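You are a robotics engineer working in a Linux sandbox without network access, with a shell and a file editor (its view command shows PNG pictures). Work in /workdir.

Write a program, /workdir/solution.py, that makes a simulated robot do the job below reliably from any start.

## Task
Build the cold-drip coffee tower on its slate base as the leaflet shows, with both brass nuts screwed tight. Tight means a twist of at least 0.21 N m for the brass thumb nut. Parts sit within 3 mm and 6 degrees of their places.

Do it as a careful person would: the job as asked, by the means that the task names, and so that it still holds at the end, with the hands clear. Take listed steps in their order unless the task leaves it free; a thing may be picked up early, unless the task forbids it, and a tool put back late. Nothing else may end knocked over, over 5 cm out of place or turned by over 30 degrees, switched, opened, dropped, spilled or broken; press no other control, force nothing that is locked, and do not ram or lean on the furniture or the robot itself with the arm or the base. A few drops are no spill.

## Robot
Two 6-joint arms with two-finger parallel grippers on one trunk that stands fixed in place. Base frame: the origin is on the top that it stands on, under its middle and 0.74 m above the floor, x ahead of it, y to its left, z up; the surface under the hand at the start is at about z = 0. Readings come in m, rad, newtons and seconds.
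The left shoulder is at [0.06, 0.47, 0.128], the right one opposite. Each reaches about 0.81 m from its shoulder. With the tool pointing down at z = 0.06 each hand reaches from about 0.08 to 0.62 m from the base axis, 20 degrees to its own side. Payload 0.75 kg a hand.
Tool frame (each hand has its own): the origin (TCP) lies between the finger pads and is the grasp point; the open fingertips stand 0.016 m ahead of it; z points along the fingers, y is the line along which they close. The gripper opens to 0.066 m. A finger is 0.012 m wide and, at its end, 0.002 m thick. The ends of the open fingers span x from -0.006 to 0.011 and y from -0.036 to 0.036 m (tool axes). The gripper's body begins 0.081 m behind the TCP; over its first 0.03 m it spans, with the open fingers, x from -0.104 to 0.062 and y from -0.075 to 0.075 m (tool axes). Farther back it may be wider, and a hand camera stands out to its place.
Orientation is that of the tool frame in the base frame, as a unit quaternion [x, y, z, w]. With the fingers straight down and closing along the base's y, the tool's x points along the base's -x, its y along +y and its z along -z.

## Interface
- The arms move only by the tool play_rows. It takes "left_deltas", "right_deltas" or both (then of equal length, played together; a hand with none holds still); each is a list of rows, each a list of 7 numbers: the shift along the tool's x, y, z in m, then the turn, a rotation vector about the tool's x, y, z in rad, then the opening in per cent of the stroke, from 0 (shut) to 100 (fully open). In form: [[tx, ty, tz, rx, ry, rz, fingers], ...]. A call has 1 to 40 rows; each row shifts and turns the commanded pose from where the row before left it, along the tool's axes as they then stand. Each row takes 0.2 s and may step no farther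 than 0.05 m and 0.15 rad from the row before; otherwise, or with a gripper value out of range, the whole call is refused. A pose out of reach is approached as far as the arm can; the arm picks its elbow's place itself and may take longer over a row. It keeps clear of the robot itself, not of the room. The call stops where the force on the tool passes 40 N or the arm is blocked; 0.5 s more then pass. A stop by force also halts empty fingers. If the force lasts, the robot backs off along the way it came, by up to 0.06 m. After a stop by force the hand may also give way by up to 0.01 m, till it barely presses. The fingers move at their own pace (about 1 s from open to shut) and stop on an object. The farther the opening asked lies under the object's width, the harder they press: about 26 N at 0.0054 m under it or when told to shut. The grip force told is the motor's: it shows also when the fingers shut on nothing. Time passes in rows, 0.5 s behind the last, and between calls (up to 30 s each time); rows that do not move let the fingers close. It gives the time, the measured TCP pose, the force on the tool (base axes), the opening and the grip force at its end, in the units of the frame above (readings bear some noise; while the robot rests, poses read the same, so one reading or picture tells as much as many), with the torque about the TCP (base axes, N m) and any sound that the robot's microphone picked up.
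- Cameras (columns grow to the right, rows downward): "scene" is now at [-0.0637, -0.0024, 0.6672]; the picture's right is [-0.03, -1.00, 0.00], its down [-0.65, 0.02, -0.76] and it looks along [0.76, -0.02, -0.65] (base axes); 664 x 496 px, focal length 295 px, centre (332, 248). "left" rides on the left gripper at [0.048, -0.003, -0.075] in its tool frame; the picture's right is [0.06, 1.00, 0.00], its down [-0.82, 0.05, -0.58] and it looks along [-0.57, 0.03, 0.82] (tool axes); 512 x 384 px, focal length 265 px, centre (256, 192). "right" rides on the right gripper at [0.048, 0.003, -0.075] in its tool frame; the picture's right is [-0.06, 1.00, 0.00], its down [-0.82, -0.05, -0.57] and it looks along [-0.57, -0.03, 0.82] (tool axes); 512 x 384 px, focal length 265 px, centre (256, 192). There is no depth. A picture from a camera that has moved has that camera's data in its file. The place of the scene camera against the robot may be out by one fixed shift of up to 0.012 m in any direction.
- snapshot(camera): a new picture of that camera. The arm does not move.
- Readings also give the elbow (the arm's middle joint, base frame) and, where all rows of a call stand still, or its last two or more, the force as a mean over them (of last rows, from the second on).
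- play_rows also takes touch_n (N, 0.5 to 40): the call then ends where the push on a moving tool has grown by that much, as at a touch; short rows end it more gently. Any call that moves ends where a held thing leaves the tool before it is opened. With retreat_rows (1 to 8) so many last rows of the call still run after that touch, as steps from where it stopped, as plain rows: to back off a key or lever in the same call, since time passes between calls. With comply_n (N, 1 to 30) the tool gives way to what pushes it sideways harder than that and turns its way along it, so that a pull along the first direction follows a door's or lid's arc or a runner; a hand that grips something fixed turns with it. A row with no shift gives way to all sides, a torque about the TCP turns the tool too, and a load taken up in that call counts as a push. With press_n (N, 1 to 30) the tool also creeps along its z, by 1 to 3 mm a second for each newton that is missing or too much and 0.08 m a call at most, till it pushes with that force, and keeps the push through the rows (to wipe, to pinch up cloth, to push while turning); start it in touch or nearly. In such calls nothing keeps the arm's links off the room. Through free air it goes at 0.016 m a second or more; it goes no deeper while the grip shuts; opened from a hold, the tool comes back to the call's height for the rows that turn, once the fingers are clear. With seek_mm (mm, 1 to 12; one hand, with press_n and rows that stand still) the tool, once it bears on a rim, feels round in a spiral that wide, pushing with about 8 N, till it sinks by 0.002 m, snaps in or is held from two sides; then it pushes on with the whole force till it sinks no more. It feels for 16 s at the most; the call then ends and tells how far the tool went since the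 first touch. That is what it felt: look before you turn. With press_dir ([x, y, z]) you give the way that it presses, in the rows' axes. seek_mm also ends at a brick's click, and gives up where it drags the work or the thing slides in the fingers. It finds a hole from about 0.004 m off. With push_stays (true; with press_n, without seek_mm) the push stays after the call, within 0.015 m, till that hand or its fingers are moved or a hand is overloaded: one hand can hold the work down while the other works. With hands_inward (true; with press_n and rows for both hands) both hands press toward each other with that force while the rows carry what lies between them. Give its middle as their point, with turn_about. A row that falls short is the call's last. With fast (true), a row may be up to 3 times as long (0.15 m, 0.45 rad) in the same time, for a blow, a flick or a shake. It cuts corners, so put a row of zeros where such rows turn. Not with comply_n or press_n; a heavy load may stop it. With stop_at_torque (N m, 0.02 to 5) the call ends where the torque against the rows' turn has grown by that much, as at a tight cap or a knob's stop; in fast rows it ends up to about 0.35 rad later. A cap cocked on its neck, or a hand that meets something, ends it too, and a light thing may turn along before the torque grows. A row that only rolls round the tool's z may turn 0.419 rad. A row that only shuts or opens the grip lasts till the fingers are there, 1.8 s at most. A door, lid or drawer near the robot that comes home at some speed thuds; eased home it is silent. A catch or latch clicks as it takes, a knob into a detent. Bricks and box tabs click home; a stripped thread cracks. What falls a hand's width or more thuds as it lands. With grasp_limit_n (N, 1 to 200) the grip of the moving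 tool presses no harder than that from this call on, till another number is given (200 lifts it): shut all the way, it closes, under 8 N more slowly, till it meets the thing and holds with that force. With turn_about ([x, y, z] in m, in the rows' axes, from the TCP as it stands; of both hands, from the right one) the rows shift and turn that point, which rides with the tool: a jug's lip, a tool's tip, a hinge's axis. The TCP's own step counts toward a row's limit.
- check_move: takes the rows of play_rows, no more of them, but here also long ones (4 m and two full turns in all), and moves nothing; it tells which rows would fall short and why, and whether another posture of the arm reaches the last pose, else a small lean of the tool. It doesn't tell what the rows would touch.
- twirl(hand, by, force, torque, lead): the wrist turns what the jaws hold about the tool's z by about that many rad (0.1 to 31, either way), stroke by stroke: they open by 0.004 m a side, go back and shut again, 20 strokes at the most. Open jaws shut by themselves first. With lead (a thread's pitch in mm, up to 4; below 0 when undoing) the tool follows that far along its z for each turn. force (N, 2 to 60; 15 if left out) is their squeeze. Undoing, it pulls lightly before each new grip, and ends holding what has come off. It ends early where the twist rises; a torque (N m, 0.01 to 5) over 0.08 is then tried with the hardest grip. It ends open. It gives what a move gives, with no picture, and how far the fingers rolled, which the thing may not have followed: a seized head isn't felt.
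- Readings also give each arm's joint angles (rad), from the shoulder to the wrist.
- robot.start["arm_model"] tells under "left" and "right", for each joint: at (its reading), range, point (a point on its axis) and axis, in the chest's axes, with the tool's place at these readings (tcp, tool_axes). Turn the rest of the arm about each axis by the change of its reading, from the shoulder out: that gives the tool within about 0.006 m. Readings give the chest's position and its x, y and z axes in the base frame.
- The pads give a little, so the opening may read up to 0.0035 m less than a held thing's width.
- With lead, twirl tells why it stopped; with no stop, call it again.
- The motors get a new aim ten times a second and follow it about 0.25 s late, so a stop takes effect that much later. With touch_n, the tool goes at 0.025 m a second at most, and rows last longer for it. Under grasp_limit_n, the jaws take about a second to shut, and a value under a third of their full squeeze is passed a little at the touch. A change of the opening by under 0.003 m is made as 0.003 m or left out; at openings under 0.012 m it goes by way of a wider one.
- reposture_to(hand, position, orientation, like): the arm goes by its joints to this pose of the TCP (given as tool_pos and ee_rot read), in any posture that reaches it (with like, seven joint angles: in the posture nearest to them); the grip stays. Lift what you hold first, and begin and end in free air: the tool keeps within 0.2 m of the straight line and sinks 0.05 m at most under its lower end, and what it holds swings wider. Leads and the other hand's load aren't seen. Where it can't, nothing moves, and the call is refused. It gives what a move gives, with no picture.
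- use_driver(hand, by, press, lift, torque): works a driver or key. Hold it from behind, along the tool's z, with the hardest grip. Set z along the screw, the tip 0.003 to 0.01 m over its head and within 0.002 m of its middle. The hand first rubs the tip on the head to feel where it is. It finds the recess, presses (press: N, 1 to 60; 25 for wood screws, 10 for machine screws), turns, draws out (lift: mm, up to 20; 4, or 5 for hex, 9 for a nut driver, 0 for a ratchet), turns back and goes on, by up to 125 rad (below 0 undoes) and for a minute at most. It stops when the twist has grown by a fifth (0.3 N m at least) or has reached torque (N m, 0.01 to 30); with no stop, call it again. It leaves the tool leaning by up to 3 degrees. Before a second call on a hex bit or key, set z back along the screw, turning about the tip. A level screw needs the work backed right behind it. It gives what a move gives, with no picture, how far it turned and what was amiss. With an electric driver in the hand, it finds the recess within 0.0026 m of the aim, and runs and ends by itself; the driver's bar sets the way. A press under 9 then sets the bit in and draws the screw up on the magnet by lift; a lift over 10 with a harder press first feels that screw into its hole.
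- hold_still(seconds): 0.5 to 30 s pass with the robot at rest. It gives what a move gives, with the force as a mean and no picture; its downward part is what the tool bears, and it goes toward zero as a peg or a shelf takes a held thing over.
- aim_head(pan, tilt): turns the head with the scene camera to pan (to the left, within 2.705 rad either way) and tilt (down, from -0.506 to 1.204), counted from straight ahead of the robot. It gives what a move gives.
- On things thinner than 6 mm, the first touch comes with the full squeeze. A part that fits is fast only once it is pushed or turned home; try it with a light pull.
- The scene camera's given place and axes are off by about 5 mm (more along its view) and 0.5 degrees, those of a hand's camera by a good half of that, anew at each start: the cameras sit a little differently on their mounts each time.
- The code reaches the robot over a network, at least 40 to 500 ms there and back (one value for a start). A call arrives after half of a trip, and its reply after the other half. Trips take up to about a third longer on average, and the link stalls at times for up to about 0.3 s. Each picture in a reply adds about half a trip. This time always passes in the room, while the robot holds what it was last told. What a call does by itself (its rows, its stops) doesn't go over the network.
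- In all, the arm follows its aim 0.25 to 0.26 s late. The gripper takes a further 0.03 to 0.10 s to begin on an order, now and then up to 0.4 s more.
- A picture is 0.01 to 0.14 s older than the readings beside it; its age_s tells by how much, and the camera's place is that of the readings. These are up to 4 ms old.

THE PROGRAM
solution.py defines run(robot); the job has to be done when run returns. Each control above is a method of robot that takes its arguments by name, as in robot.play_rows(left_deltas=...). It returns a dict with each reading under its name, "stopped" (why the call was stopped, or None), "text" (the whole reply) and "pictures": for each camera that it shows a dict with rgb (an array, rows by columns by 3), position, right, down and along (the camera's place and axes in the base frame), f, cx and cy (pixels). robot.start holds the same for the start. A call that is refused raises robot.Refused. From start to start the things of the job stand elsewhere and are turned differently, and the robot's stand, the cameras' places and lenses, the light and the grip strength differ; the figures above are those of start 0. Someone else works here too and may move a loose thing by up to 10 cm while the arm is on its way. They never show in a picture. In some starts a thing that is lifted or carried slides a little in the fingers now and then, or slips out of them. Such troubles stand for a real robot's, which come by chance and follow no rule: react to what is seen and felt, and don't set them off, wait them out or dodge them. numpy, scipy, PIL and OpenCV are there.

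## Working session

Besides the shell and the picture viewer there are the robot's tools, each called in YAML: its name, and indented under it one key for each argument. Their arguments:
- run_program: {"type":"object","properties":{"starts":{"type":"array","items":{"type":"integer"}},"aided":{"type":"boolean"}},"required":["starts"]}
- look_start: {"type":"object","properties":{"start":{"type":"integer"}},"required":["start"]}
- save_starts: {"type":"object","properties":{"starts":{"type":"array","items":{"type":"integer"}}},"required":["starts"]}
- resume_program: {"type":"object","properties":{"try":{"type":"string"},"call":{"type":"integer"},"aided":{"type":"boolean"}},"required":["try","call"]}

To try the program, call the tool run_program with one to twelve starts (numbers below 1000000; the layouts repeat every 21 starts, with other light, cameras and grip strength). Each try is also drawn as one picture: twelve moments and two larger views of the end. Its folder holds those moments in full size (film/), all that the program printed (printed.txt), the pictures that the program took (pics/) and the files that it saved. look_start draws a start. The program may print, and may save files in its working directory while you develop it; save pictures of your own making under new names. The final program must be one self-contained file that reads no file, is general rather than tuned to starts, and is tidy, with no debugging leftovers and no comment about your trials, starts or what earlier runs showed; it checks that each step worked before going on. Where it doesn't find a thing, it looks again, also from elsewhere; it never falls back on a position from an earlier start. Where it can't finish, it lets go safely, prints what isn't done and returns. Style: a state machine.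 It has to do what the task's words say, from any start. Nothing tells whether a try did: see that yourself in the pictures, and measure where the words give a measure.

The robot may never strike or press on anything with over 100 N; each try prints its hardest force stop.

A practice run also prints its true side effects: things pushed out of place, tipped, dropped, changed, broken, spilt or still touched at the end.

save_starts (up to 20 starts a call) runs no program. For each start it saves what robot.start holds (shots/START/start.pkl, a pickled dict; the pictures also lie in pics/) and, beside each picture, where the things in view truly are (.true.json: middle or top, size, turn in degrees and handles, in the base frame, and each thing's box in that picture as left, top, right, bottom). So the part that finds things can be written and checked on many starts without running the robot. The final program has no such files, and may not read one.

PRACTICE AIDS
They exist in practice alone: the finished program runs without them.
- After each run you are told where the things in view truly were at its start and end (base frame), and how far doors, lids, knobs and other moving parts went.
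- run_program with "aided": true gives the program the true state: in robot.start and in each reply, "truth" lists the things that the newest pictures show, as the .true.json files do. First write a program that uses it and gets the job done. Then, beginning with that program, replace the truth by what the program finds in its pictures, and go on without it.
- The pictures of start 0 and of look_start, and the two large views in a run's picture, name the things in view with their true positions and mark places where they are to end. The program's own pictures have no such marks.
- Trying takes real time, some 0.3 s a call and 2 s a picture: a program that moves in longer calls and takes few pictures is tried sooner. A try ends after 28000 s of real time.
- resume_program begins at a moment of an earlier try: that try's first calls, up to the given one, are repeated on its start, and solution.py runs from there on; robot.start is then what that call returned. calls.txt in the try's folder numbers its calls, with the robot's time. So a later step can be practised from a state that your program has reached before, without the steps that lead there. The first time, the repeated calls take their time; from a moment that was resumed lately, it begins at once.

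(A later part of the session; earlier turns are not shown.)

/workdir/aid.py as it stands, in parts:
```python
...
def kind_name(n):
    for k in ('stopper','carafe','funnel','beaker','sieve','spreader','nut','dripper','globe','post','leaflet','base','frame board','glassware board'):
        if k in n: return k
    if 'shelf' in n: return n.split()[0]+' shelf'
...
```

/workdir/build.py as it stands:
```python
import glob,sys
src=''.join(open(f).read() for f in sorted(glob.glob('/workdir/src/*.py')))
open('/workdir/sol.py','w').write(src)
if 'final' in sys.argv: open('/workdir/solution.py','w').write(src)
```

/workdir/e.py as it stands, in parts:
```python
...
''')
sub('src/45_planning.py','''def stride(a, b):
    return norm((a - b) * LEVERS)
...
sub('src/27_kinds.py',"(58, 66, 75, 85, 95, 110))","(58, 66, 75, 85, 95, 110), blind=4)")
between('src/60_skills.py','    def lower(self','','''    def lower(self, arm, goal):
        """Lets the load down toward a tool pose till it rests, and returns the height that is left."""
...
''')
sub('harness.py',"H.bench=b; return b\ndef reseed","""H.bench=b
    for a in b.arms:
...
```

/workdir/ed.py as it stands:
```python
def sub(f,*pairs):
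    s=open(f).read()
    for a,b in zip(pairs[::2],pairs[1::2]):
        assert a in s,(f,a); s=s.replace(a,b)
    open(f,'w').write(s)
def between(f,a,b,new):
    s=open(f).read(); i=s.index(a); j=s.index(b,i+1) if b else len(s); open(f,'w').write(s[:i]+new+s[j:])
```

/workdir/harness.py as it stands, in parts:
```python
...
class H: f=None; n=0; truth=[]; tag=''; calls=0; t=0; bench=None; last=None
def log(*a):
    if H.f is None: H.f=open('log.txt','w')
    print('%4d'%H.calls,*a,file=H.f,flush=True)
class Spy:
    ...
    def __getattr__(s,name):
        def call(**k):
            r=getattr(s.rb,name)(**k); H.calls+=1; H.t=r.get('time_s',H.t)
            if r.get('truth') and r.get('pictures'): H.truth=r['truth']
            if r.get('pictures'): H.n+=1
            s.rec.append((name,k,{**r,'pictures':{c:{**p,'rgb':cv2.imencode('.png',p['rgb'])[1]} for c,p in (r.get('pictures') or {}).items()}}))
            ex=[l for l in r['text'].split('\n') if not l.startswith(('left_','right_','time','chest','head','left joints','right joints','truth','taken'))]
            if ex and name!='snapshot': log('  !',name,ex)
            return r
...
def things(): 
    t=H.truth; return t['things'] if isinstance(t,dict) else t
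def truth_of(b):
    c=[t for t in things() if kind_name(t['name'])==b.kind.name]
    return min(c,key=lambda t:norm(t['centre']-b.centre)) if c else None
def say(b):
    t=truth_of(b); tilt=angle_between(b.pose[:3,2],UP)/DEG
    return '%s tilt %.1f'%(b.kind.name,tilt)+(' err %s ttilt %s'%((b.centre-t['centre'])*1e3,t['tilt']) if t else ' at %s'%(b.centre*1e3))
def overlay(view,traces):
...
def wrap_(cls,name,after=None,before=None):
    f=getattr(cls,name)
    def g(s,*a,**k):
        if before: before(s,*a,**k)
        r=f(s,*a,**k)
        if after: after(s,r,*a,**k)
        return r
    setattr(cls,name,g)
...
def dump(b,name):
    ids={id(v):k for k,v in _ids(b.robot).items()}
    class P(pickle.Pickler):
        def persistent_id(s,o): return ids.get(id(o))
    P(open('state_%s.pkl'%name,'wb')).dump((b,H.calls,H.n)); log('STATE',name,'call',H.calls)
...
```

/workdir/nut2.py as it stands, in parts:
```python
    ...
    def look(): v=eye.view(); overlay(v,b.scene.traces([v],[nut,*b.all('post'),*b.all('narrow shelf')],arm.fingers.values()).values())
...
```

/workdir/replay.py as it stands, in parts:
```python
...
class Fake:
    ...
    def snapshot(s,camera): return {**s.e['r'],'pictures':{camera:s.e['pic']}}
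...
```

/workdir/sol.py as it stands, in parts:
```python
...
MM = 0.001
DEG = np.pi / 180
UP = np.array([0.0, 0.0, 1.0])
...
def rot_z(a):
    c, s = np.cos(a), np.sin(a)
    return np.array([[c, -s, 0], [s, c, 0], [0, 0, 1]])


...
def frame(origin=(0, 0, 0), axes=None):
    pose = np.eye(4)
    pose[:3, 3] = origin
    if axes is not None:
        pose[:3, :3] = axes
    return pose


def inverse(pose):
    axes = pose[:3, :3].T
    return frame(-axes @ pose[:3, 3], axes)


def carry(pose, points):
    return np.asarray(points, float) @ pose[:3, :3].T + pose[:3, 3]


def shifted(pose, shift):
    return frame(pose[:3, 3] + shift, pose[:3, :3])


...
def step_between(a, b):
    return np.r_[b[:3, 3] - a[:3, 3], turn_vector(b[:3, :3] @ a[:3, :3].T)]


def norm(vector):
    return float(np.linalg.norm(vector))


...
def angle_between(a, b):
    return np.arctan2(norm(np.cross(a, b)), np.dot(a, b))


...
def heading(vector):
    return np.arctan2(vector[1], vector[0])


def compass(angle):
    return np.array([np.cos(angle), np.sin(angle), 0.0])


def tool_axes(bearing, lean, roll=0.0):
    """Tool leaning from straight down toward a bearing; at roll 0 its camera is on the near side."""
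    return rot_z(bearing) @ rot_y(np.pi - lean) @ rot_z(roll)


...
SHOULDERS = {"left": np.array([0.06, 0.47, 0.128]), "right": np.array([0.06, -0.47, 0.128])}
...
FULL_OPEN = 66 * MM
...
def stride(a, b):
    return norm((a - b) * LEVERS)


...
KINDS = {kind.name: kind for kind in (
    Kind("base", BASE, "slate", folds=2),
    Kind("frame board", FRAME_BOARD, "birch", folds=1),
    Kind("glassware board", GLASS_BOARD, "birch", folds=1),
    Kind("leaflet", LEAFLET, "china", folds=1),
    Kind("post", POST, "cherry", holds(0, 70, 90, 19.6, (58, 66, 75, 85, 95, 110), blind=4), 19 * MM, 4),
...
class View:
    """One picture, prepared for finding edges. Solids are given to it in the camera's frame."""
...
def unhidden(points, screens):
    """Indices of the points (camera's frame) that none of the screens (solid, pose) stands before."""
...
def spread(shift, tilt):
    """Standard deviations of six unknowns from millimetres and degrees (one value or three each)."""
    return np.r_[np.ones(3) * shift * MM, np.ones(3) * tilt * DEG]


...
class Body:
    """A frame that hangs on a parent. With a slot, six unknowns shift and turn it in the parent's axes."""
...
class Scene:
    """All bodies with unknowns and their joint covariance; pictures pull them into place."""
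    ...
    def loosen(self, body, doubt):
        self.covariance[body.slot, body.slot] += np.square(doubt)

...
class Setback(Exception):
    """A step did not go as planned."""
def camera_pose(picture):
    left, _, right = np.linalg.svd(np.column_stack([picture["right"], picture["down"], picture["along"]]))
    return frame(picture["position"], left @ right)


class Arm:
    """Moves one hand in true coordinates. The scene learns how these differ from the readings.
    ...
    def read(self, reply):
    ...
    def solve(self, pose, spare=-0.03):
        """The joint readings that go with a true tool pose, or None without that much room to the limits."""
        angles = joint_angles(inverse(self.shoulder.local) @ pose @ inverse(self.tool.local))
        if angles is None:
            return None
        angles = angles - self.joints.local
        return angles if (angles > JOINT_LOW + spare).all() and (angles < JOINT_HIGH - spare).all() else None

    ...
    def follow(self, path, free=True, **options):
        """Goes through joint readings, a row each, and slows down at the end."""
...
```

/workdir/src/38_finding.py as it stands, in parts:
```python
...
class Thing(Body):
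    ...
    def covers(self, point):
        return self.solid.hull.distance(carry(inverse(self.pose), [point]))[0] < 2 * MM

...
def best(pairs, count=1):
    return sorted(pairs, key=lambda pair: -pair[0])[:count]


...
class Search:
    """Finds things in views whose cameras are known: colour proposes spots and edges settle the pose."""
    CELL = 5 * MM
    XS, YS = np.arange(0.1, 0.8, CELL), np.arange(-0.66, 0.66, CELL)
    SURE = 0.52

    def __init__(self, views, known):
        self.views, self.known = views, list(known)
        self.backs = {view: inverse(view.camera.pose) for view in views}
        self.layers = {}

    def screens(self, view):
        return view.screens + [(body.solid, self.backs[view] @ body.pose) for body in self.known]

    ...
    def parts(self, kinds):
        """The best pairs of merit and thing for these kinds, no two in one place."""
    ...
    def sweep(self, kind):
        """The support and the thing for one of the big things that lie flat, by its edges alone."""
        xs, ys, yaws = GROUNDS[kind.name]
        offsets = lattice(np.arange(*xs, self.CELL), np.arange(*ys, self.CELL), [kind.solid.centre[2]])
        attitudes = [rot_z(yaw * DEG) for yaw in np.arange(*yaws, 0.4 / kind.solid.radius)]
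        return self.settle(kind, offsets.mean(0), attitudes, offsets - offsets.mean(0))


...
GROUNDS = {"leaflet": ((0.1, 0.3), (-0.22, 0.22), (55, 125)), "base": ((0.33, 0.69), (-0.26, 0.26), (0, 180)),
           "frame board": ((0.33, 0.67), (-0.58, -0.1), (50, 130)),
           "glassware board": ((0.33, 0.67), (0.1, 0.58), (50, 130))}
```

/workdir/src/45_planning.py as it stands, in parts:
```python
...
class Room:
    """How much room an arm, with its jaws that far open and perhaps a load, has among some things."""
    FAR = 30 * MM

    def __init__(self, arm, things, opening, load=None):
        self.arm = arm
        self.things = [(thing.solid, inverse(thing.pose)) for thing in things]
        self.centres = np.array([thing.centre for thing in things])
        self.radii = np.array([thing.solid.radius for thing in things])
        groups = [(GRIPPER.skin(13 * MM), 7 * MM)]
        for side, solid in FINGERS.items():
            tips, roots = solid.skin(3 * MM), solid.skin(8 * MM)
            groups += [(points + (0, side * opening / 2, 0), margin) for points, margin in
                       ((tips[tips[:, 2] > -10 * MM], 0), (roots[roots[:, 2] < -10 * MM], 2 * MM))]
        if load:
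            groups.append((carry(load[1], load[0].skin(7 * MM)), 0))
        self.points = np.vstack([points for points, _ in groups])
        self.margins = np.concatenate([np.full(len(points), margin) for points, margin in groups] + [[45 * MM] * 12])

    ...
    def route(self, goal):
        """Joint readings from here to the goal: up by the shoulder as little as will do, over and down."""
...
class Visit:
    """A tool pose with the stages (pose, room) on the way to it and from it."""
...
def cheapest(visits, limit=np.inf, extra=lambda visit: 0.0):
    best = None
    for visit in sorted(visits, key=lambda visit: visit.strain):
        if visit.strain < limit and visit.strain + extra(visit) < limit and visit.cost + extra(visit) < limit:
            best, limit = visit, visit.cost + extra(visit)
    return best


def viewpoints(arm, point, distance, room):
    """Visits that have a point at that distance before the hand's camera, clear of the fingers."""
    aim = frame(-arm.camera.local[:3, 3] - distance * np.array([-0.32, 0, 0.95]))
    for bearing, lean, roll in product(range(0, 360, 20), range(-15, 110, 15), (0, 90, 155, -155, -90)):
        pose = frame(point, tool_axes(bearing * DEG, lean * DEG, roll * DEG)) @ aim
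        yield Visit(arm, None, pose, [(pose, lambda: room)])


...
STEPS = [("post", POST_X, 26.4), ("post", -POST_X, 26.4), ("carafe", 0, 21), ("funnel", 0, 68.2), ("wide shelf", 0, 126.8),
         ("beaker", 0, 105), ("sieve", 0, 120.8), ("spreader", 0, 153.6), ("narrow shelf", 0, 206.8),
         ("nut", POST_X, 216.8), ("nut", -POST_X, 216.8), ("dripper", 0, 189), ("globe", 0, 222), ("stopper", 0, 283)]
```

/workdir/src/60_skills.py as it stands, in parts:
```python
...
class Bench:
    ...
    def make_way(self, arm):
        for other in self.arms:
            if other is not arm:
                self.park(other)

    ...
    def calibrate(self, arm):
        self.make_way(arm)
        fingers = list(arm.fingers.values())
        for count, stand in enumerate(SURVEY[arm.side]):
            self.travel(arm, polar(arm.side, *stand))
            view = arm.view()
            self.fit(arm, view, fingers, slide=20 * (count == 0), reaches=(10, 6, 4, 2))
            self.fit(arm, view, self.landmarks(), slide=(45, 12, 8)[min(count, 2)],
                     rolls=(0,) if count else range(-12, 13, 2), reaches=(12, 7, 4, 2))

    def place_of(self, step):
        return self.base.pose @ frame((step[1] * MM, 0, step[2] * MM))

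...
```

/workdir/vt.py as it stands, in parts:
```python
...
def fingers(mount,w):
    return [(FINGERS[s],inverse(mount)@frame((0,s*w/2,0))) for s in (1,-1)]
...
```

View /workdir/start0/pics/000_scene.png

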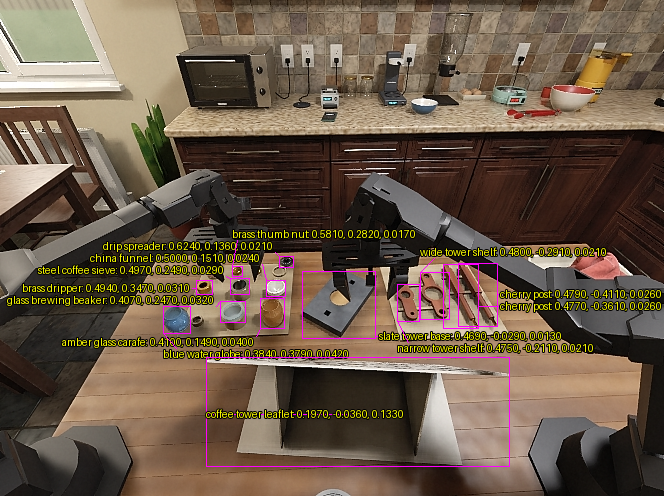

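```bash
cd /workdir && cp -r src /tmp/src_old && python3 - <<'E'
from ed import *
sub('src/45_planning.py','''        self.margins = np.concatenate([np.full(len(points), margin) for points, margin in groups] + [[45 * MM] * 12])''','''        self.margins = np.concatenate([np.full(len(points), margin) for points, margin in groups] + [self.FOREARM_RADII])''',
'''    FAR = 30 * MM
''','''    FAR = 30 * MM
    FOREARM_RADII = np.array([44, 44, 42, 30, 28, 28, 30, 42, 44, 44, 44, 44]) * MM
''')
s=open('src/60_skills.py').read()
i=s.index('    def place_of(self, step):')
rest=s[i:]
open('src/50_bench.py','w').write('''# ---------------------------------------------------------------- the bench: what stands where, and looking

def polar(side, bearing, radius, height, lean, roll):
    """A tool pose given from a shoulder, angles in degrees."""
    point = SHOULDERS[side] * (1, 1, 0) + compass(bearing * DEG) * radius + UP * height
    return frame(point, tool_axes(bearing * DEG, lean * DEG, roll * DEG))


PARKED = {"left": (40, 0.3, 0.32, 0, 0), "right": (-40, 0.3, 0.32, 0, 0)}
SURVEY = {"left": [(-25, 0.5, 0.29, 40, 160), (-40, 0.56, 0.29, 55, 160), (-10, 0.26, 0.29, 55, 160),
                   (10, 0.34, 0.29, 10, 90), (10, 0.26, 0.29, 10, 90), (-10, 0.26, 0.29, -10, 0)],
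          "right": [(25, 0.46, 0.29, 40, -160), (0, 0.42, 0.29, 10, -90), (-10, 0.26, 0.29, 10, -90),
                    (30, 0.34, 0.31, 0, 0)]}


class Bench:
    """The robot and the things whose places are known."""

    def __init__(self, robot):
        self.robot, self.scene = robot, Scene()
        self.arms = [Arm(robot, side, self.scene) for side in SHOULDERS]
        self.things = []
        self.head = None

    def all(self, name):
        return [thing for thing in self.things if thing.kind.name == name]

    @property
    def base(self):
        return self.all("base")[0]

    def add(self, thing, doubt):
        self.things.append(self.scene.add(thing, doubt))

    def missing(self):
        names = [name for name, _, _ in STEPS]
        return [KINDS[name] for k, name in enumerate(names) if names[:k].count(name) >= len(self.all(name))]

    def landmarks(self):
        return [thing for thing in self.things if not thing.kind.round and thing.kind.name != "leaflet"
                and all(thing is not arm.load for arm in self.arms)]

    def other(self, arm):
        return self.arms[arm is self.arms[0]]

    def room(self, arm):
        load = arm.load and (arm.load.solid, inverse(arm.pose) @ arm.load.pose)
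        around = [thing for thing in self.things if thing is not arm.load] + self.other(arm).limbs()
        return Room(arm, around, max(arm.width, arm.opening), load)

    def travel(self, arm, pose):
        goal = arm.solve(pose)
        if goal is None or not arm.follow(self.room(arm).route(goal)):
            raise Setback("the arm did not get there")

    def park(self, arm):
        pose = polar(arm.side, *PARKED[arm.side])
        if norm(step_between(arm.pose, pose)[:3]) > 50 * MM:
            self.travel(arm, pose)

    def fit(self, arm, view, bodies, **options):
        others = [body for body in (*self.things, *arm.fingers.values()) if body not in bodies]
        return {body: trace for (_, body), trace in self.scene.fit([view], bodies, others, **options).items()}

    def frozen(self, view):
        """The view with its camera and the arms fixed where they stand now."""
        limbs = [limb for arm in self.arms for limb in arm.limbs() if limb is not view.camera.parent]
        view.camera = Body(None, view.camera.pose)
        view.screens = [(limb.solid, inverse(view.camera.pose) @ limb.pose) for limb in limbs]
        return view

    def overview(self):
        if not self.head:
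            self.robot.aim_head(pan=0.12, tilt=0.85)
        picture = self.robot.snapshot(camera="scene")["pictures"]["scene"]
        self.head = self.head or self.scene.add(Body(None, camera_pose(picture)), spread(12, 0.6))
        return View(picture, self.head)

    def survey(self):
        """Finds the big things from the head, calibrates the arms on them and returns the views."""
        self.things = [Search([self.overview()], []).sweep(KINDS["leaflet"])[1]]
        for arm in self.arms:
            self.park(arm)
            self.scene.loosen(arm.shoulder, spread((12, 12, 0), 0))
        self.things, view = [], self.overview()
        for name in GROUNDS:
            share, thing = Search([view], self.things).sweep(KINDS[name])
            self.add(thing, spread((6, 6, 0), (0, 0, 1.5)) * (name != "base"))
        self.scene.fit([view], self.things)
        views = [self.calibrate(arm, count) for arm in self.arms for count in range(len(SURVEY[arm.side]))]
        view.camera = Body(None, self.head.pose)
        return [view, *views]

    def calibrate(self, arm, count):
        self.park(self.other(arm))
        self.travel(arm, polar(arm.side, *SURVEY[arm.side][count]))
        view = arm.view()
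        self.fit(arm, view, list(arm.fingers.values()), slide=20 * (count == 0), reaches=(10, 6, 4, 2))
        self.fit(arm, view, self.landmarks(), slide=(45, 12, 8)[min(count, 2)],
                 rolls=(0,) if count else range(-12, 13, 2), reaches=(12, 7, 4, 2))
        self.fit(arm, view, self.all("leaflet"))
        return self.frozen(view)

    def look_at(self, point, distance, count):
        """Views of a point from that many sides."""
        rooms = {arm: Room(arm, self.things, FULL_OPEN) for arm in self.arms}
        visits = [visit for arm, room in rooms.items() for visit in viewpoints(arm, point, distance, room)]
        around = [thing for thing in self.things if not thing.covers(point)]
        views = []

        def dullness(visit):
            eye = carry(visit.pose, visit.arm.camera.local[:3, 3])
            alike = sum(np.exp(-(angle_between(eye - point, view.camera.pose[:3, 3] - point) / 0.7) ** 2) for view in views)
            hidden = not len(unhidden(point[None] - eye, [(thing.solid, shifted(thing.pose, -eye)) for thing in around]))
            return (4 * (angle_between(eye - point, UP) - 40 * DEG) ** 2 + 4 * alike + 5 * hidden
                    + stride(visit.arm.angles, visit.path[0]))

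        for _ in range(count):
            visit = cheapest(visits, extra=dullness)
            if visit:
                self.park(self.other(visit.arm))
                visit.arm.opening = FULL_OPEN
                self.travel(visit.arm, visit.pose)
                view = visit.arm.view()
                self.fit(visit.arm, view, self.landmarks())
                views.append(self.frozen(view))
        return views

    def spot(self, views):
        """Adds the missing parts that show in these views, the doubtful ones after a closer look."""
        for merit, thing in best(Search(views, self.things).parts(self.missing()), len(STEPS)):
            if merit < Search.SURE:
                close = Search(self.look_at(thing.centre, 0.22, 3), self.things)
                merit, thing = best([(0, thing), *close.parts([thing.kind])])[0]
            if merit > Search.LIKELY:
                self.add(thing, spread(1.5, 3 if thing.kind.round else 1))

''')
rest=rest.replace('self.make_way(arm)','self.park(self.other(arm))')
open('src/60_skills.py','w').write(rest)
sub('src/38_finding.py','    SURE = 0.52\n','    SURE, LIKELY = 0.52, 0.4\n')
sub('src/45_planning.py','''        yield Visit(arm, None, pose, [(pose, lambda: room)])''','''        if pose[2, 3] > 0.12:
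            yield Visit(arm, None, pose, [(pose, lambda: room)])''')
sub('harness.py','''            if r.get('truth') and r.get('pictures'): H.truth=r['truth']
''','''            if r.get('truth') and r.get('pictures'): H.truth=r['truth']; watch()
''','''def truth_of(b):''','''SEEN=[]
def watch():
    used=[]
    for t in sorted([t for t in things() if kind_name(t['name']) and 'centre' in t],key=lambda t:min([norm(np.subtract(t['centre'],o['centre'])) for o in SEEN if o['name']==t['name']],default=9)):
        same=[o for o in SEEN if o['name']==t['name']]; c=[o for o in same if not any(o is u for u in used)]
        o=min(c,key=lambda o:norm(np.subtract(t['centre'],o['centre'])),default=None); d=norm(np.subtract(t['centre'],o['centre'])) if o else 9
        if d>.015 and len(same)<1+(kind_name(t['name']) in('nut','post')): o=dict(t); o['c0']=t['centre'],t.get('tilt'); SEEN.append(o); d=0
        if o is None: continue
        used.append(o); o.update(t)
        held=H.bench and any(a.load and a.load.kind.name==kind_name(t['name']) for a in H.bench.arms)
        if norm(np.subtract(t['centre'],o['c0'][0]))>.004 or abs(t.get('tilt',0)-(o['c0'][1] or 0))>6:
            if not held: log('  TRUTH MOVED',t['name'],o['c0'],'->',t['centre'],t.get('tilt'))
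            o['c0']=t['centre'],t.get('tilt')
def gauge():
    b=H.bench; T=[]
    for n in ('frame board','glassware board'):
        T+=[(np.array(o['centre'][:2]),t.pose[:2,3]) for o in SEEN if kind_name(o['name'])==n for t in b.all(n)]
    if len(T)<2: return np.eye(4)
    a=heading(T[1][0]-T[0][0])-heading(T[1][1]-T[0][1]); R=rot_z(a); return frame(np.r_[(T[0][0]+T[1][0])/2,0]-R@np.r_[(T[0][1]+T[1][1])/2,0],R)
def truth_of(b):''','''c=[t for t in things() if kind_name(t['name'])==b.kind.name]''','''c=[t for t in SEEN if kind_name(t['name'])==b.kind.name]''',
'''((b.centre-t['centre'])*1e3,t['tilt'])''','''((carry(gauge(),b.centre)-t['centre'])*1e3,t['tilt'])''')
E
cat > s1.py <<'E'
import sys; sys.path.insert(0,'/workdir')
from harness import *
import resource
def ap(s,r,kinds):
    for m,t in r: log('found %.2f'%m,say(t),np.array(t.why)*100, len(s.views))
    log('   others',*['%s %.2f'%(t.kind.name,m) for m,t in s.found if not any(t is c for _,c in r) and m>.3])
wrap_(Search,'parts',ap)
wrap_(Search,'sweep',lambda s,r,k:log('sweep',k.name,'%.2f'%r[0]))
@guarded
def run(robot):
    t0=time.time(); b=Bench(robot); H.bench=b; watch()
    views=b.survey(); log('surveyed',H.t,time.process_time())
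    for t in b.things: log(say(t),'yaw %.1f'%(heading(t.pose[:,0])/DEG),truth_of(t)['yaw'])
    b.spot(views); log('missing',[k.name for k in b.missing()],H.t,time.process_time(),'wall',time.time()-t0,'MB',resource.getrusage(0).ru_maxrss/1e3)
    dump(b,'survey'); G=gauge()
    pickle.dump([(t.kind.name,G@t.pose) for t in b.things],open('world.pkl','wb'))
E
python3 build.py && cp s1.py solution.py && python3 -c "import sol"
```

```text
(no output)
```

run_program:
  starts: [0,6,10,12]
  aided: true

```text
start 0: the program ran to its end; ended at 188 s after 46 calls; force stops 0; side effects: none; picture: runs/025_start0/film.png
truly, at the start (base frame, m): slate tower base middle [0.469, -0.029, 0.013], turned 146.0 degrees; cherry post middle [0.479, -0.411, 0.026], turned 93.0 degrees; cherry post middle [0.477, -0.361, 0.026], turned 93.0 degrees; wide tower shelf middle [0.48, -0.291, 0.021], turned -177.0 degrees; narrow tower shelf middle [0.475, -0.211, 0.021], turned -177.0 degrees; amber glass carafe middle [0.41, 0.149, 0.04], turned 92.0 degrees; china funnel middle [0.5, 0.151, 0.024], turned 92.0 degrees; glass brewing beaker middle [0.407, 0.247, 0.032], turned 92.0 degrees; steel coffee sieve middle [0.497, 0.249, 0.029], turned 92.0 degrees; drip spreader middle [0.624, 0.136, 0.021], turned 25.0 degrees; brass dripper middle [0.494, 0.347, 0.031], turned 92.0 degrees; blue water globe middle [0.384, 0.379, 0.042], turned -147.0 degrees; cherry globe stopper middle [0.579, 0.35, 0.022], turned 92.0 degrees; brass thumb nut middle [0.583, 0.222, 0.017], turned 92.0 degrees; brass thumb nut middle [0.581, 0.282, 0.017], turned 92.0 degrees; coffee tower leaflet middle [0.197, -0.036, 0.133], turned 86.0 degrees
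truly, at the end (base frame, m): slate tower base middle [0.469, -0.029, 0.013], turned 146.0 degrees; cherry post middle [0.479, -0.411, 0.026], turned 93.0 degrees; cherry post middle [0.477, -0.361, 0.026], turned 93.0 degrees; wide tower shelf middle [0.48, -0.291, 0.021], turned -177.0 degrees; narrow tower shelf middle [0.475, -0.211, 0.021], turned -177.0 degrees; amber glass carafe middle [0.41, 0.149, 0.04], turned 92.0 degrees; china funnel middle [0.5, 0.151, 0.024], turned 92.0 degrees; glass brewing beaker middle [0.407, 0.247, 0.032], turned 92.0 degrees; steel coffee sieve middle [0.497, 0.249, 0.029], turned 92.0 degrees; drip spreader middle [0.624, 0.136, 0.021], turned 25.0 degrees; brass dripper middle [0.494, 0.347, 0.031], turned 92.0 degrees; blue water globe middle [0.384, 0.379, 0.042], turned -147.0 degrees; cherry globe stopper middle [0.579, 0.35, 0.022], turned 92.0 degrees; brass thumb nut middle [0.583, 0.222, 0.017], turned 92.0 degrees; brass thumb nut middle [0.581, 0.282, 0.017], turned 92.0 degrees; tower glassware board middle [0.492, 0.249, 0.021], turned 92.0 degrees

start 6: the program ran to its end; ended at 90 s after 27 calls; force stops 0; side effects: none; picture: runs/025_start6/film.png
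truly, at the start (base frame, m): slate tower base middle [0.503, 0.037, 0.013], turned 106.0 degrees; cherry post middle [0.535, -0.37, 0.026], turned 82.0 degrees; cherry post middle [0.542, -0.32, 0.026], turned 82.0 degrees; wide tower shelf middle [0.558, -0.252, 0.021], turned 172.0 degrees; narrow tower shelf middle [0.568, -0.172, 0.021], turned 172.0 degrees; amber glass carafe middle [0.368, 0.175, 0.04], turned 68.0 degrees; china funnel middle [0.635, 0.023, 0.015], turned 39.0 degrees; glass brewing beaker middle [0.36, 0.308, 0.032], turned 102.0 degrees; steel coffee sieve middle [0.448, 0.327, 0.029], turned 102.0 degrees; drip spreader middle [0.552, 0.249, 0.022], turned 102.0 degrees; brass dripper middle [0.446, 0.453, 0.03], turned -131.0 degrees; blue water globe middle [0.343, 0.444, 0.042], turned -26.0 degrees; cherry globe stopper middle [0.511, 0.44, 0.022], turned 102.0 degrees; brass thumb nut middle [0.537, 0.315, 0.017], turned 102.0 degrees; brass thumb nut middle [0.331, 0.365, 0.017], turned -119.0 degrees; coffee tower leaflet middle [0.198, -0.054, 0.133], turned 103.0 degrees
truly, at the end (base frame, m): slate tower base middle [0.503, 0.037, 0.013], turned 106.0 degrees; cherry post middle [0.535, -0.37, 0.026], turned 82.0 degrees; cherry post middle [0.542, -0.32, 0.026], turned 82.0 degrees; wide tower shelf middle [0.558, -0.252, 0.021], turned 172.0 degrees; narrow tower shelf middle [0.568, -0.172, 0.021], turned 172.0 degrees; amber glass carafe middle [0.368, 0.175, 0.04], turned 68.0 degrees; china funnel middle [0.635, 0.023, 0.015], turned 39.0 degrees; glass brewing beaker middle [0.36, 0.308, 0.032], turned 102.0 degrees; steel coffee sieve middle [0.448, 0.327, 0.029], turned 102.0 degrees; drip spreader middle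 [0.552, 0.249, 0.022], turned 102.0 degrees; brass dripper middle [0.446, 0.453, 0.03], turned -131.0 degrees; blue water globe middle [0.343, 0.444, 0.042], turned -26.0 degrees; cherry globe stopper middle [0.511, 0.44, 0.022], turned 102.0 degrees; brass thumb nut middle [0.537, 0.315, 0.017], turned 102.0 degrees; brass thumb nut middle [0.331, 0.365, 0.017], turned -119.0 degrees; coffee tower leaflet middle [0.198, -0.054, 0.133], turned 103.0 degrees

start 10: the program ran to its end; ended at 95 s after 28 calls; force stops 0; side effects: none; picture: runs/025_start10/film.png
truly, at the start (base frame, m): slate tower base middle [0.496, 0.002, 0.013], turned 76.0 degrees; cherry post middle [0.563, -0.433, 0.026], turned 103.0 degrees; cherry post middle [0.552, -0.385, 0.026], turned 103.0 degrees; wide tower shelf middle [0.543, -0.315, 0.021], turned -167.0 degrees; narrow tower shelf middle [0.526, -0.237, 0.021], turned -167.0 degrees; amber glass carafe middle [0.349, 0.262, 0.036], turned 108.0 degrees; china funnel middle [0.646, 0.077, 0.015], turned 135.0 degrees; glass brewing beaker middle [0.268, 0.37, 0.023], turned 27.0 degrees; steel coffee sieve middle [0.506, 0.277, 0.029], turned 95.0 degrees; drip spreader middle [0.6, 0.187, 0.022], turned 95.0 degrees; brass dripper middle [0.525, 0.352, 0.03], turned 1.0 degrees; blue water globe middle [0.459, 0.34, 0.042], turned 1.0 degrees; cherry globe stopper middle [0.582, 0.382, 0.022], turned 95.0 degrees; brass thumb nut middle [0.579, 0.457, 0.009], turned -110.0 degrees; brass thumb nut middle [0.588, 0.314, 0.017], turned 95.0 degrees; coffee tower leaflet middle [0.217, -0.039, 0.133], turned 94.0 degrees
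truly, at the end (base frame, m): slate tower base middle [0.496, 0.002, 0.013], turned 76.0 degrees; cherry post middle [0.563, -0.433, 0.026], turned 103.0 degrees; cherry post middle [0.552, -0.385, 0.026], turned 103.0 degrees; wide tower shelf middle [0.543, -0.315, 0.021], turned -167.0 degrees; narrow tower shelf middle [0.526, -0.237, 0.021], turned -167.0 degrees; amber glass carafe middle [0.349, 0.262, 0.036], turned 108.0 degrees; china funnel middle [0.646, 0.077, 0.015], turned 135.0 degrees; glass brewing beaker middle [0.268, 0.37, 0.023], turned 27.0 degrees; steel coffee sieve middle [0.506, 0.277, 0.029], turned 95.0 degrees; drip spreader middle [0.6, 0.187, 0.022], turned 95.0 degrees; brass dripper middle [0.525, 0.352, 0.03], turned 1.0 degrees; blue water globe middle [0.459, 0.34, 0.042], turned 1.0 degrees; cherry globe stopper middle [0.582, 0.382, 0.022], turned 95.0 degrees; brass thumb nut middle [0.579, 0.457, 0.009], turned -110.0 degrees; brass thumb nut middle [0.588, 0.314, 0.017], turned 95.0 degrees; tower frame board middle [0.547, -0.329, 0.008], turned 103.0 degrees

start 12: the program ran to its end; ended at 273 s after 65 calls; force stops 0; side effects: none; picture: runs/025_start12/film.png
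truly, at the start (base frame, m): slate tower base middle [0.501, 0.051, 0.013], turned -66.0 degrees; cherry post middle [0.45, -0.327, 0.026], turned 89.0 degrees; cherry post middle [0.452, -0.277, 0.026], turned 89.0 degrees; wide tower shelf middle [0.46, -0.207, 0.021], turned 179.0 degrees; narrow tower shelf middle [0.462, -0.127, 0.021], turned 179.0 degrees; amber glass carafe middle [0.4, 0.281, 0.04], turned -166.0 degrees; china funnel middle [0.516, 0.232, 0.024], turned 90.0 degrees; glass brewing beaker middle [0.242, 0.466, 0.023], turned -176.0 degrees; steel coffee sieve middle [0.656, 0.467, 0.024], turned -56.0 degrees; drip spreader middle [0.641, 0.037, 0.013], turned -179.0 degrees; brass dripper middle [0.504, 0.524, 0.022], turned 22.0 degrees; blue water globe middle [0.426, 0.428, 0.043], turned 90.0 degrees; cherry globe stopper middle [0.575, 0.462, 0.021], turned 170.0 degrees; brass thumb nut middle [0.58, 0.313, 0.017], turned 4.0 degrees; brass thumb nut middle [0.558, 0.358, 0.017], turned 93.0 degrees; coffee tower leaflet middle [0.196, 0.07, 0.133], turned 88.0 degrees
truly, at the end (base frame, m): slate tower base middle [0.501, 0.051, 0.013], turned -66.0 degrees; cherry post middle [0.45, -0.327, 0.026], turned 89.0 degrees; cherry post middle [0.452, -0.277, 0.026], turned 89.0 degrees; wide tower shelf middle [0.46, -0.207, 0.021], turned 179.0 degrees; narrow tower shelf middle [0.462, -0.127, 0.021], turned 179.0 degrees; amber glass carafe middle [0.4, 0.281, 0.04], turned -166.0 degrees; china funnel middle [0.516, 0.232, 0.024], turned 90.0 degrees; glass brewing beaker middle [0.242, 0.466, 0.023], turned -176.0 degrees; steel coffee sieve middle [0.656, 0.467, 0.024], turned -56.0 degrees; drip spreader middle [0.641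, 0.037, 0.013], turned -179.0 degrees; brass dripper middle [0.504, 0.524, 0.022], turned 22.0 degrees; blue water globe middle [0.426, 0.428, 0.043], turned 90.0 degrees; cherry globe stopper middle [0.575, 0.462, 0.021], turned 170.0 degrees; brass thumb nut middle [0.58, 0.313, 0.017], turned 4.0 degrees; brass thumb nut middle [0.479, 0.399, 0.017], turned 92.0 degrees; small red t-shirt middle [0.487, -0.669, 0.039], its own corners (two of the hem, then the upper outer ends) [[0.533, -0.663, 0.007], [0.492, -0.656, 0.005], [0.441, -0.597, 0.005], [0.508, -0.771, 0.005]], the middle of its top edge [0.434, -0.683, 0.011], 20% lying open
```

```bash
cd /workdir && for s in 0 12; do cut -c1-170 runs/025_start$s/log.txt | grep -v "fit.*sup 0.00"; done | awk '!/fit/ || NR<40'; for s in 6 10; do grep -v "fit" runs/025_start$s/log.txt | cut -c1-150; done
```

```text
   2 sweep leaflet 0.56
   6 sweep leaflet 0.61
   6 sweep base 0.84
   6 sweep frame board 0.77
   6 sweep glassware board 0.67
   8 fit 3 sup 0.93 len 617
   8 fit 3 sup 0.65 len 2442 | 0.69 base tilt 0.0 err [  4.8 -11.5  -0.7] ttilt 0
   8 fit 3 sup 0.57 len 209 | 0.57 leaflet tilt 0.0 err [ 4.1 12.7 -0.5] ttilt 0
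  10 fit 4 sup 0.92 len 617
  10 fit 4 sup 0.76 len 1745 | 0.85 base tilt 0.0 err [  4.8 -11.5  -0.7] ttilt 0
  10 fit 4 sup 0.95 len 140 | 0.95 leaflet tilt 0.0 err [ 5.  12.  -0.5] ttilt 0
  12 fit 5 sup 0.94 len 618
  12 fit 5 sup 0.64 len 1876 | 0.78 base tilt 0.0 err [  4.8 -11.5  -0.7] ttilt 0
  12 fit 5 sup 0.27 len 202 | 0.27 leaflet tilt 0.0 err [ 4.8 12.2 -0.5] ttilt 0
  14 fit 6 sup 0.89 len 617
  14 fit 6 sup 0.61 len 2334 | 0.75 base tilt 0.0 err [  4.8 -11.5  -0.7] ttilt 0
  14 fit 6 sup 0.79 len 133 | 0.79 leaflet tilt 0.0 err [ 4.8 12.1 -0.5] ttilt 0
  16 fit 7 sup 0.89 len 617
  16 fit 7 sup 0.63 len 2173 | 0.76 base tilt 0.0 err [  4.8 -11.5  -0.7] ttilt 0
  16 fit 7 sup 0.64 len 294 | 0.64 leaflet tilt 0.0 err [ 5.1 11.6 -0.5] ttilt 0
  18 fit 8 sup 0.89 len 617
  18 fit 8 sup 0.60 len 1010
  18 fit 8 sup 0.25 len 217 | 0.25 leaflet tilt 0.0 err [ 5.1 11.5 -0.5] ttilt 0
  21 fit 9 sup 0.93 len 619
  21 fit 9 sup 0.76 len 1550 | 0.83 base tilt 0.0 err [ 0.2 -0.4 -0.7] ttilt 0
  21 fit 9 sup 0.68 len 206 | 0.68 leaflet tilt 0.0 err [ 0.3 19.8 -0.5] ttilt 0
  23 fit 10 sup 0.91 len 619
  23 fit 10 sup 0.72 len 2235 | 0.85 base tilt 0.0 err [ 0.2 -0.3 -0.7] ttilt 0
  23 fit 10 sup 0.54 len 126 | 0.54 leaflet tilt 0.0 err [ 0.3 19.9 -0.5] ttilt 0
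  25 fit 11 sup 0.88 len 619
  25 fit 11 sup 0.70 len 2088 | 0.84 base tilt 0.0 err [ 0.2 -0.1 -0.7] ttilt 0
  25 fit 11 sup 0.66 len 244 | 0.66 leaflet tilt 0.0 err [ 0.2 19.7 -0.5] ttilt 0
  27 fit 12 sup 0.92 len 619
  27 fit 12 sup 0.86 len 1127 | 0.88 base tilt 0.0 err [ 0.2 -0.1 -0.7] ttilt 0
  27 fit 12 sup 0.93 len 235 | 0.93 leaflet tilt 0.0 err [ 0.2 19.7 -0.5] ttilt 0
  27 surveyed 90.5 9.359337354
  27 leaflet tilt 0.0 err [ 0.2 19.7 -0.5] ttilt 0 yaw 85.7 86.0
  27 base tilt 0.0 err [ 0.2 -0.1 -0.7] ttilt 0 yaw 145.9 146.0
  27 frame board tilt 0.0 err [-0.  -0.6 -0.2] ttilt 0 yaw 92.7 93.0
  27 glassware board tilt 0.0 err [ 0.   0.6 -0.6] ttilt 0 yaw 91.0 92.0
  27 found 0.71 narrow shelf tilt 0.9 err [ 0.4 -0.8 -0.7] ttilt 0 [79.1 99.7 71.7] 11
  27 found 0.65 post tilt 89.8 err [ 0.6 -1.4 -0.4] ttilt 90 [76.2 94.9 70.8] 11
  27 found 0.65 wide shelf tilt 0.5 err [ 0.  -1.1 -0.5] ttilt 0 [ 78.7 100.   53.1] 11
  27 found 0.64 post tilt 89.9 err [-0.3 -1.5 -0.8] ttilt 90 [74.7 94.8 70.7] 11
  27 found 0.63 funnel tilt 0.8 err [-0.7  1.5  0.1] ttilt 0 [69.  98.2 77.9] 11
  27 found 0.62 dripper tilt 2.4 err [-0.7  1.3 -0.7] ttilt 0 [75.5 99.8 52.3] 11
  27 found 0.58 globe tilt 1.8 err [-1.2  0.9  1.3] ttilt 0 [65.6 99.1 69. ] 11
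  27 found 0.57 carafe tilt 0.2 err [-0.8  0.4 -0.9] ttilt 0 [66.6 99.9 59.7] 11
  27 found 0.56 beaker tilt 1.7 err [-1.9  1.6  1.2] ttilt 0 [61.8 98.7 76. ] 11
  27 found 0.53 sieve tilt 0.9 err [-2.1  3.   1.2] ttilt 0 [66.8 96.9 53. ] 11
  27 found 0.54 stopper tilt 4.1 err [-1.8  1.7  1.6] ttilt 0 [63.8 99.5 56.4] 11
  27 found 0.49 spreader tilt 0.1 err [-0.7  1.1 -1.7] ttilt 1 [67.5 99.4 35.6] 11
  27 found 0.51 nut tilt 5.0 err [-1.3  1.6  1. ] ttilt 0 [ 68.9 100.   36.3] 11
  27 found 0.50 nut tilt 8.2 err [-1.7  2.   1.4] ttilt 0 [67.5 99.9 36.4] 11
  27    others sieve 0.46 spreader 0.30 nut 0.37
  34 found 0.56 nut tilt 5.1 err [0.1 0.1 0.9] ttilt 0 [ 69.8 100.   47.6] 3
  34    others
  40 found 0.63 nut tilt 1.7 err [-0.3  0.2  1.1] ttilt 0 [76.4 99.8 52.8] 3
  40    others
  46 found 0.61 spreader tilt 1.1 err [-0.8  0.5 -0.4] ttilt 1 [73.9 99.9 54.3] 3
  46    others
  46 missing [] 187.4 96.501246001 wall 289.68710923194885 MB 475.792
  46 STATE survey call 46
   2 sweep leaflet 0.73
   6 sweep leaflet 0.73
   6 sweep base 0.83
   6 sweep frame board 0.80
   6 sweep glassware board 0.61
  27 surveyed 91.7 9.443465392
  27 leaflet tilt 0.0 err [ 0.7 50.8 -0.5] ttilt 0 yaw 87.7 88.0
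  27 base tilt 0.0 err [ 0.2 -0.3 -0.7] ttilt 0 yaw 113.7 -66.0
  27 frame board tilt 0.0 err [-0.  -0.1 -0.2] ttilt 0 yaw 87.9 89.0
  27 glassware board tilt 0.0 err [ 0.   0.1 -0.6] ttilt 0 yaw 89.3 90.0
  27 found 0.68 beaker tilt 0.5 err [-0.8  0.4 -0.8] ttilt 0 [72.6 99.5 82.3] 11
  27 found 0.63 funnel tilt 1.5 err [ 0.1  0.  -0. ] ttilt 0 [69.3 99.2 76.5] 11
  27 found 0.62 narrow shelf tilt 0.3 err [ 0.3 -0.5 -0.9] ttilt 0 [73.2 99.9 58.9] 11
  27 found 0.61 wide shelf tilt 0.9 err [ 0.6 -0.6 -1.2] ttilt 0 [75.5 99.4 48.7] 11
  27 found 0.61 stopper tilt 3.2 err [-0.4  1.6  0.1] ttilt 2 [ 70.5 100.   63. ] 11
  27 found 0.55 post tilt 89.8 err [-0.7 -0.5 -1.3] ttilt 90 [69.1 93.5 57.3] 11
  27 found 0.54 globe tilt 3.7 err [-0.4  0.1  0.8] ttilt 0 [60.4 99.8 69.2] 11
  27 found 0.54 post tilt 89.8 err [ 0.5 -0.8 -1.9] ttilt 90 [68.8 92.6 56.1] 11
  27 found 0.53 carafe tilt 0.9 err [-0.6 -0.4 -0.9] ttilt 0 [59.2 99.7 68.3] 11
  27 found 0.49 dripper tilt 177.9 err [-1.4  0.8  1.2] ttilt 180 [64.3 89.8 57.4] 11
  27 found 0.48 spreader tilt 3.4 err [-0.3 -0.5 -1.3] ttilt 0 [67.7 98.8 33.4] 11
  27 found 0.46 nut tilt 2.3 err [-0.6  0.7 -0.6] ttilt 0 [65.  98.7 32.7] 11
  27 found 0.44 nut tilt 8.0 err [-0.8 -0.3 -0.5] ttilt 0 [60.  97.6 37.4] 11
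  27 found 0.30 sieve tilt 50.1 err [  -54.7 -1042.5     0.8] ttilt 17 [33.8 97.9 70.9] 11
  27    others sieve 0.45 stopper 0.36 spreader 0.31 spreader 0.31 spreader 0.39 spreader 0.38 nut 0.47
  34 found 0.49 dripper tilt 179.9 err [-0.7  0.5  0.4] ttilt 180 [63.  89.9 59.6] 3
  34    others
  46 found 0.59 spreader tilt 2.4 err [-0.  -0.4 -1.5] ttilt 0 [73.5 99.  49.5] 3
  46    others
  52 found 0.61 nut tilt 1.4 err [0.4 0.4 0.5] ttilt 0 [ 72.8 100.   54.2] 3
  52    others
  58   TRUTH MOVED brass thumb nut ([0.558, 0.358, 0.017], 0) -> [0.479, 0.399, 0.017] 0
  58 found 0.63 nut tilt 2.2 err [0.5 0.5 0.5] ttilt 0 [73.3 99.8 61.1] 3
  58    others nut 0.32
  65 found 0.21 sieve tilt 144.9 err [  37.2 -890.     6.7] ttilt 18 [38.9 90.9 17.7] 3
  65    others
  65 missing ['sieve'] 272.9 124.650240913 wall 380.81276059150696 MB 475.696
  65 STATE survey call 65
   2 sweep leaflet 0.64
   6 sweep leaflet 0.64
   6 sweep base 0.77
   6 sweep frame board 0.69
   6 sweep glassware board 0.61
  27 surveyed 89.8 9.67285851
  27 leaflet tilt 0.0 err [-1.  -1.3 -0.5] ttilt 0 yaw 103.2 103.0
  27 base tilt 0.0 err [ 0.2 -0.9 -0.7] ttilt 0 yaw 106.3 106.0
  27 frame board tilt 0.0 err [ 0.1 -0.8 -0.2] ttilt 0 yaw 82.5 82.0
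  27 glassware board tilt 0.0 err [-0.1  0.8 -0.6] ttilt 0 yaw 102.2 102.0
  27 found 0.72 narrow shelf tilt 0.2 err [ 0.4 -0.7 -0.4] ttilt 0 [ 80.7 100.   68.9] 11
  27 found 0.67 dripper tilt 2.2 err [-0.4  0.5 -1.1] ttilt 0 [77.7 98.9 61.9] 11
  27 found 0.66 carafe tilt 0.5 err [-0.5  0.5 -0.9] ttilt 0 [71.  99.8 79.8] 11
  27 found 0.65 wide shelf tilt 0.3 err [-0.  -0.4 -0.6] ttilt 0 [ 80.2 100.   49.7] 11
  27 found 0.63 sieve tilt 0.7 err [-0.4  0.  -0.5] ttilt 0 [78.7 98.2 49.9] 11
  27 found 0.62 funnel tilt 3.8 err [ 0.8  0.3 -0.2] ttilt 0 [73.8 99.9 57.3] 11
  27 found 0.62 beaker tilt 1.1 err [-0.5  0.6 -1.4] ttilt 0 [69.1 99.7 68.6] 11
  27 found 0.60 post tilt 90.2 err [-1.2 -0.7 -0.7] ttilt 90 [73.4 94.9 60.8] 11
  27 found 0.58 globe tilt 1.0 err [-0.8  1.5  0.9] ttilt 0 [67.  99.5 64.3] 11
  27 found 0.62 stopper tilt 2.6 err [-0.3  1.2 -0.3] ttilt 0 [ 71.4 100.   62.8] 11
  27 found 0.55 post tilt 89.8 err [-0.7 -0.9 -0.6] ttilt 90 [67.3 94.7 62.4] 11
  27 found 0.56 spreader tilt 1.8 err [-0.4 -0.1 -0.9] ttilt 0 [76.8 99.8 35.9] 11
  27 found 0.56 nut tilt 3.2 err [ 0.1  0.5 -0.1] ttilt 0 [72.1 99.4 43.6] 11
  27 found 0.54 nut tilt 4.5 err [-0.   0.2  0.2] ttilt 0 [69.4 99.5 44.1] 11
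  27    others sieve 0.36
  27 missing [] 89.8 74.018095958 wall 203.9526059627533 MB 476.264
  27 STATE survey call 27
   2 sweep leaflet 0.71
   7 sweep leaflet 0.74
   7 sweep base 0.79
   7 sweep frame board 0.71
   7 sweep glassware board 0.61
  28 surveyed 94.9 9.288455918
  28 leaflet tilt 0.0 err [-2.6 11.9 -0.5] ttilt 0 yaw 94.3 94.0
  28 base tilt 0.0 err [ 0.3  0.5 -0.7] ttilt 0 yaw 76.4 76.0
  28 frame board tilt 0.0 err [ 0.1 -2.  -0.2] ttilt 0 yaw 102.8 103.0
  28 glassware board tilt 0.0 err [-0.1  2.  -0.6] ttilt 0 yaw 95.2 95.0
  28 found 0.70 narrow shelf tilt 0.4 err [-0.2 -1.8  0.5] ttilt 0 [79.8 99.3 67.5] 11
  28 found 0.66 beaker tilt 3.9 err [-2.4  3.6  2. ] ttilt 0 [72.7 99.4 72.2] 11
  28 found 0.65 globe tilt 0.4 err [-0.6  3.2  0.4] ttilt 0 [72.6 99.9 70.2] 11
  28 found 0.65 post tilt 89.8 err [ 0.1 -1.7 -0.6] ttilt 90 [77.3 94.9 65.6] 11
  28 found 0.63 funnel tilt 3.6 err [ 0.6  1.1 -0.3] ttilt 0 [72.7 99.8 63.1] 11
  28 found 0.63 wide shelf tilt 0.7 err [ 1.1 -1.9 -0.7] ttilt 0 [78.6 99.9 47.9] 11
  28 found 0.62 post tilt 89.9 err [ 0.2 -2.6 -0.3] ttilt 90 [75.3 95.  62.8] 11
  28 found 0.62 carafe tilt 10.5 err [-1.5  2.1 -0.7] ttilt 11 [68.2 99.9 73.3] 11
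  28 found 0.61 sieve tilt 1.9 err [-0.4  3.2  0.3] ttilt 0 [74.5 98.7 54.9] 11
  28 found 0.59 dripper tilt 0.7 err [ 0.3  2.2 -1.1] ttilt 0 [72.9 99.1 52.3] 11
  28 found 0.58 stopper tilt 2.8 err [-0.3  2.5  0.2] ttilt 0 [69.7 99.8 55.4] 11
  28 found 0.56 spreader tilt 0.3 err [-0.5  1.9 -0.7] ttilt 0 [73.9 99.9 40.3] 11
  28 found 0.56 nut tilt 3.5 err [-0.1  2.2  0.1] ttilt 0 [71.8 99.6 43.2] 11
  28 found 0.54 nut tilt 3.2 err [-0.   3.4  0. ] ttilt 0 [69.1 99.5 46. ] 11
  28    others sieve 0.38
  28 missing [] 94.9 65.04781249 wall 192.83606505393982 MB 475.48
  28 STATE survey call 28
```

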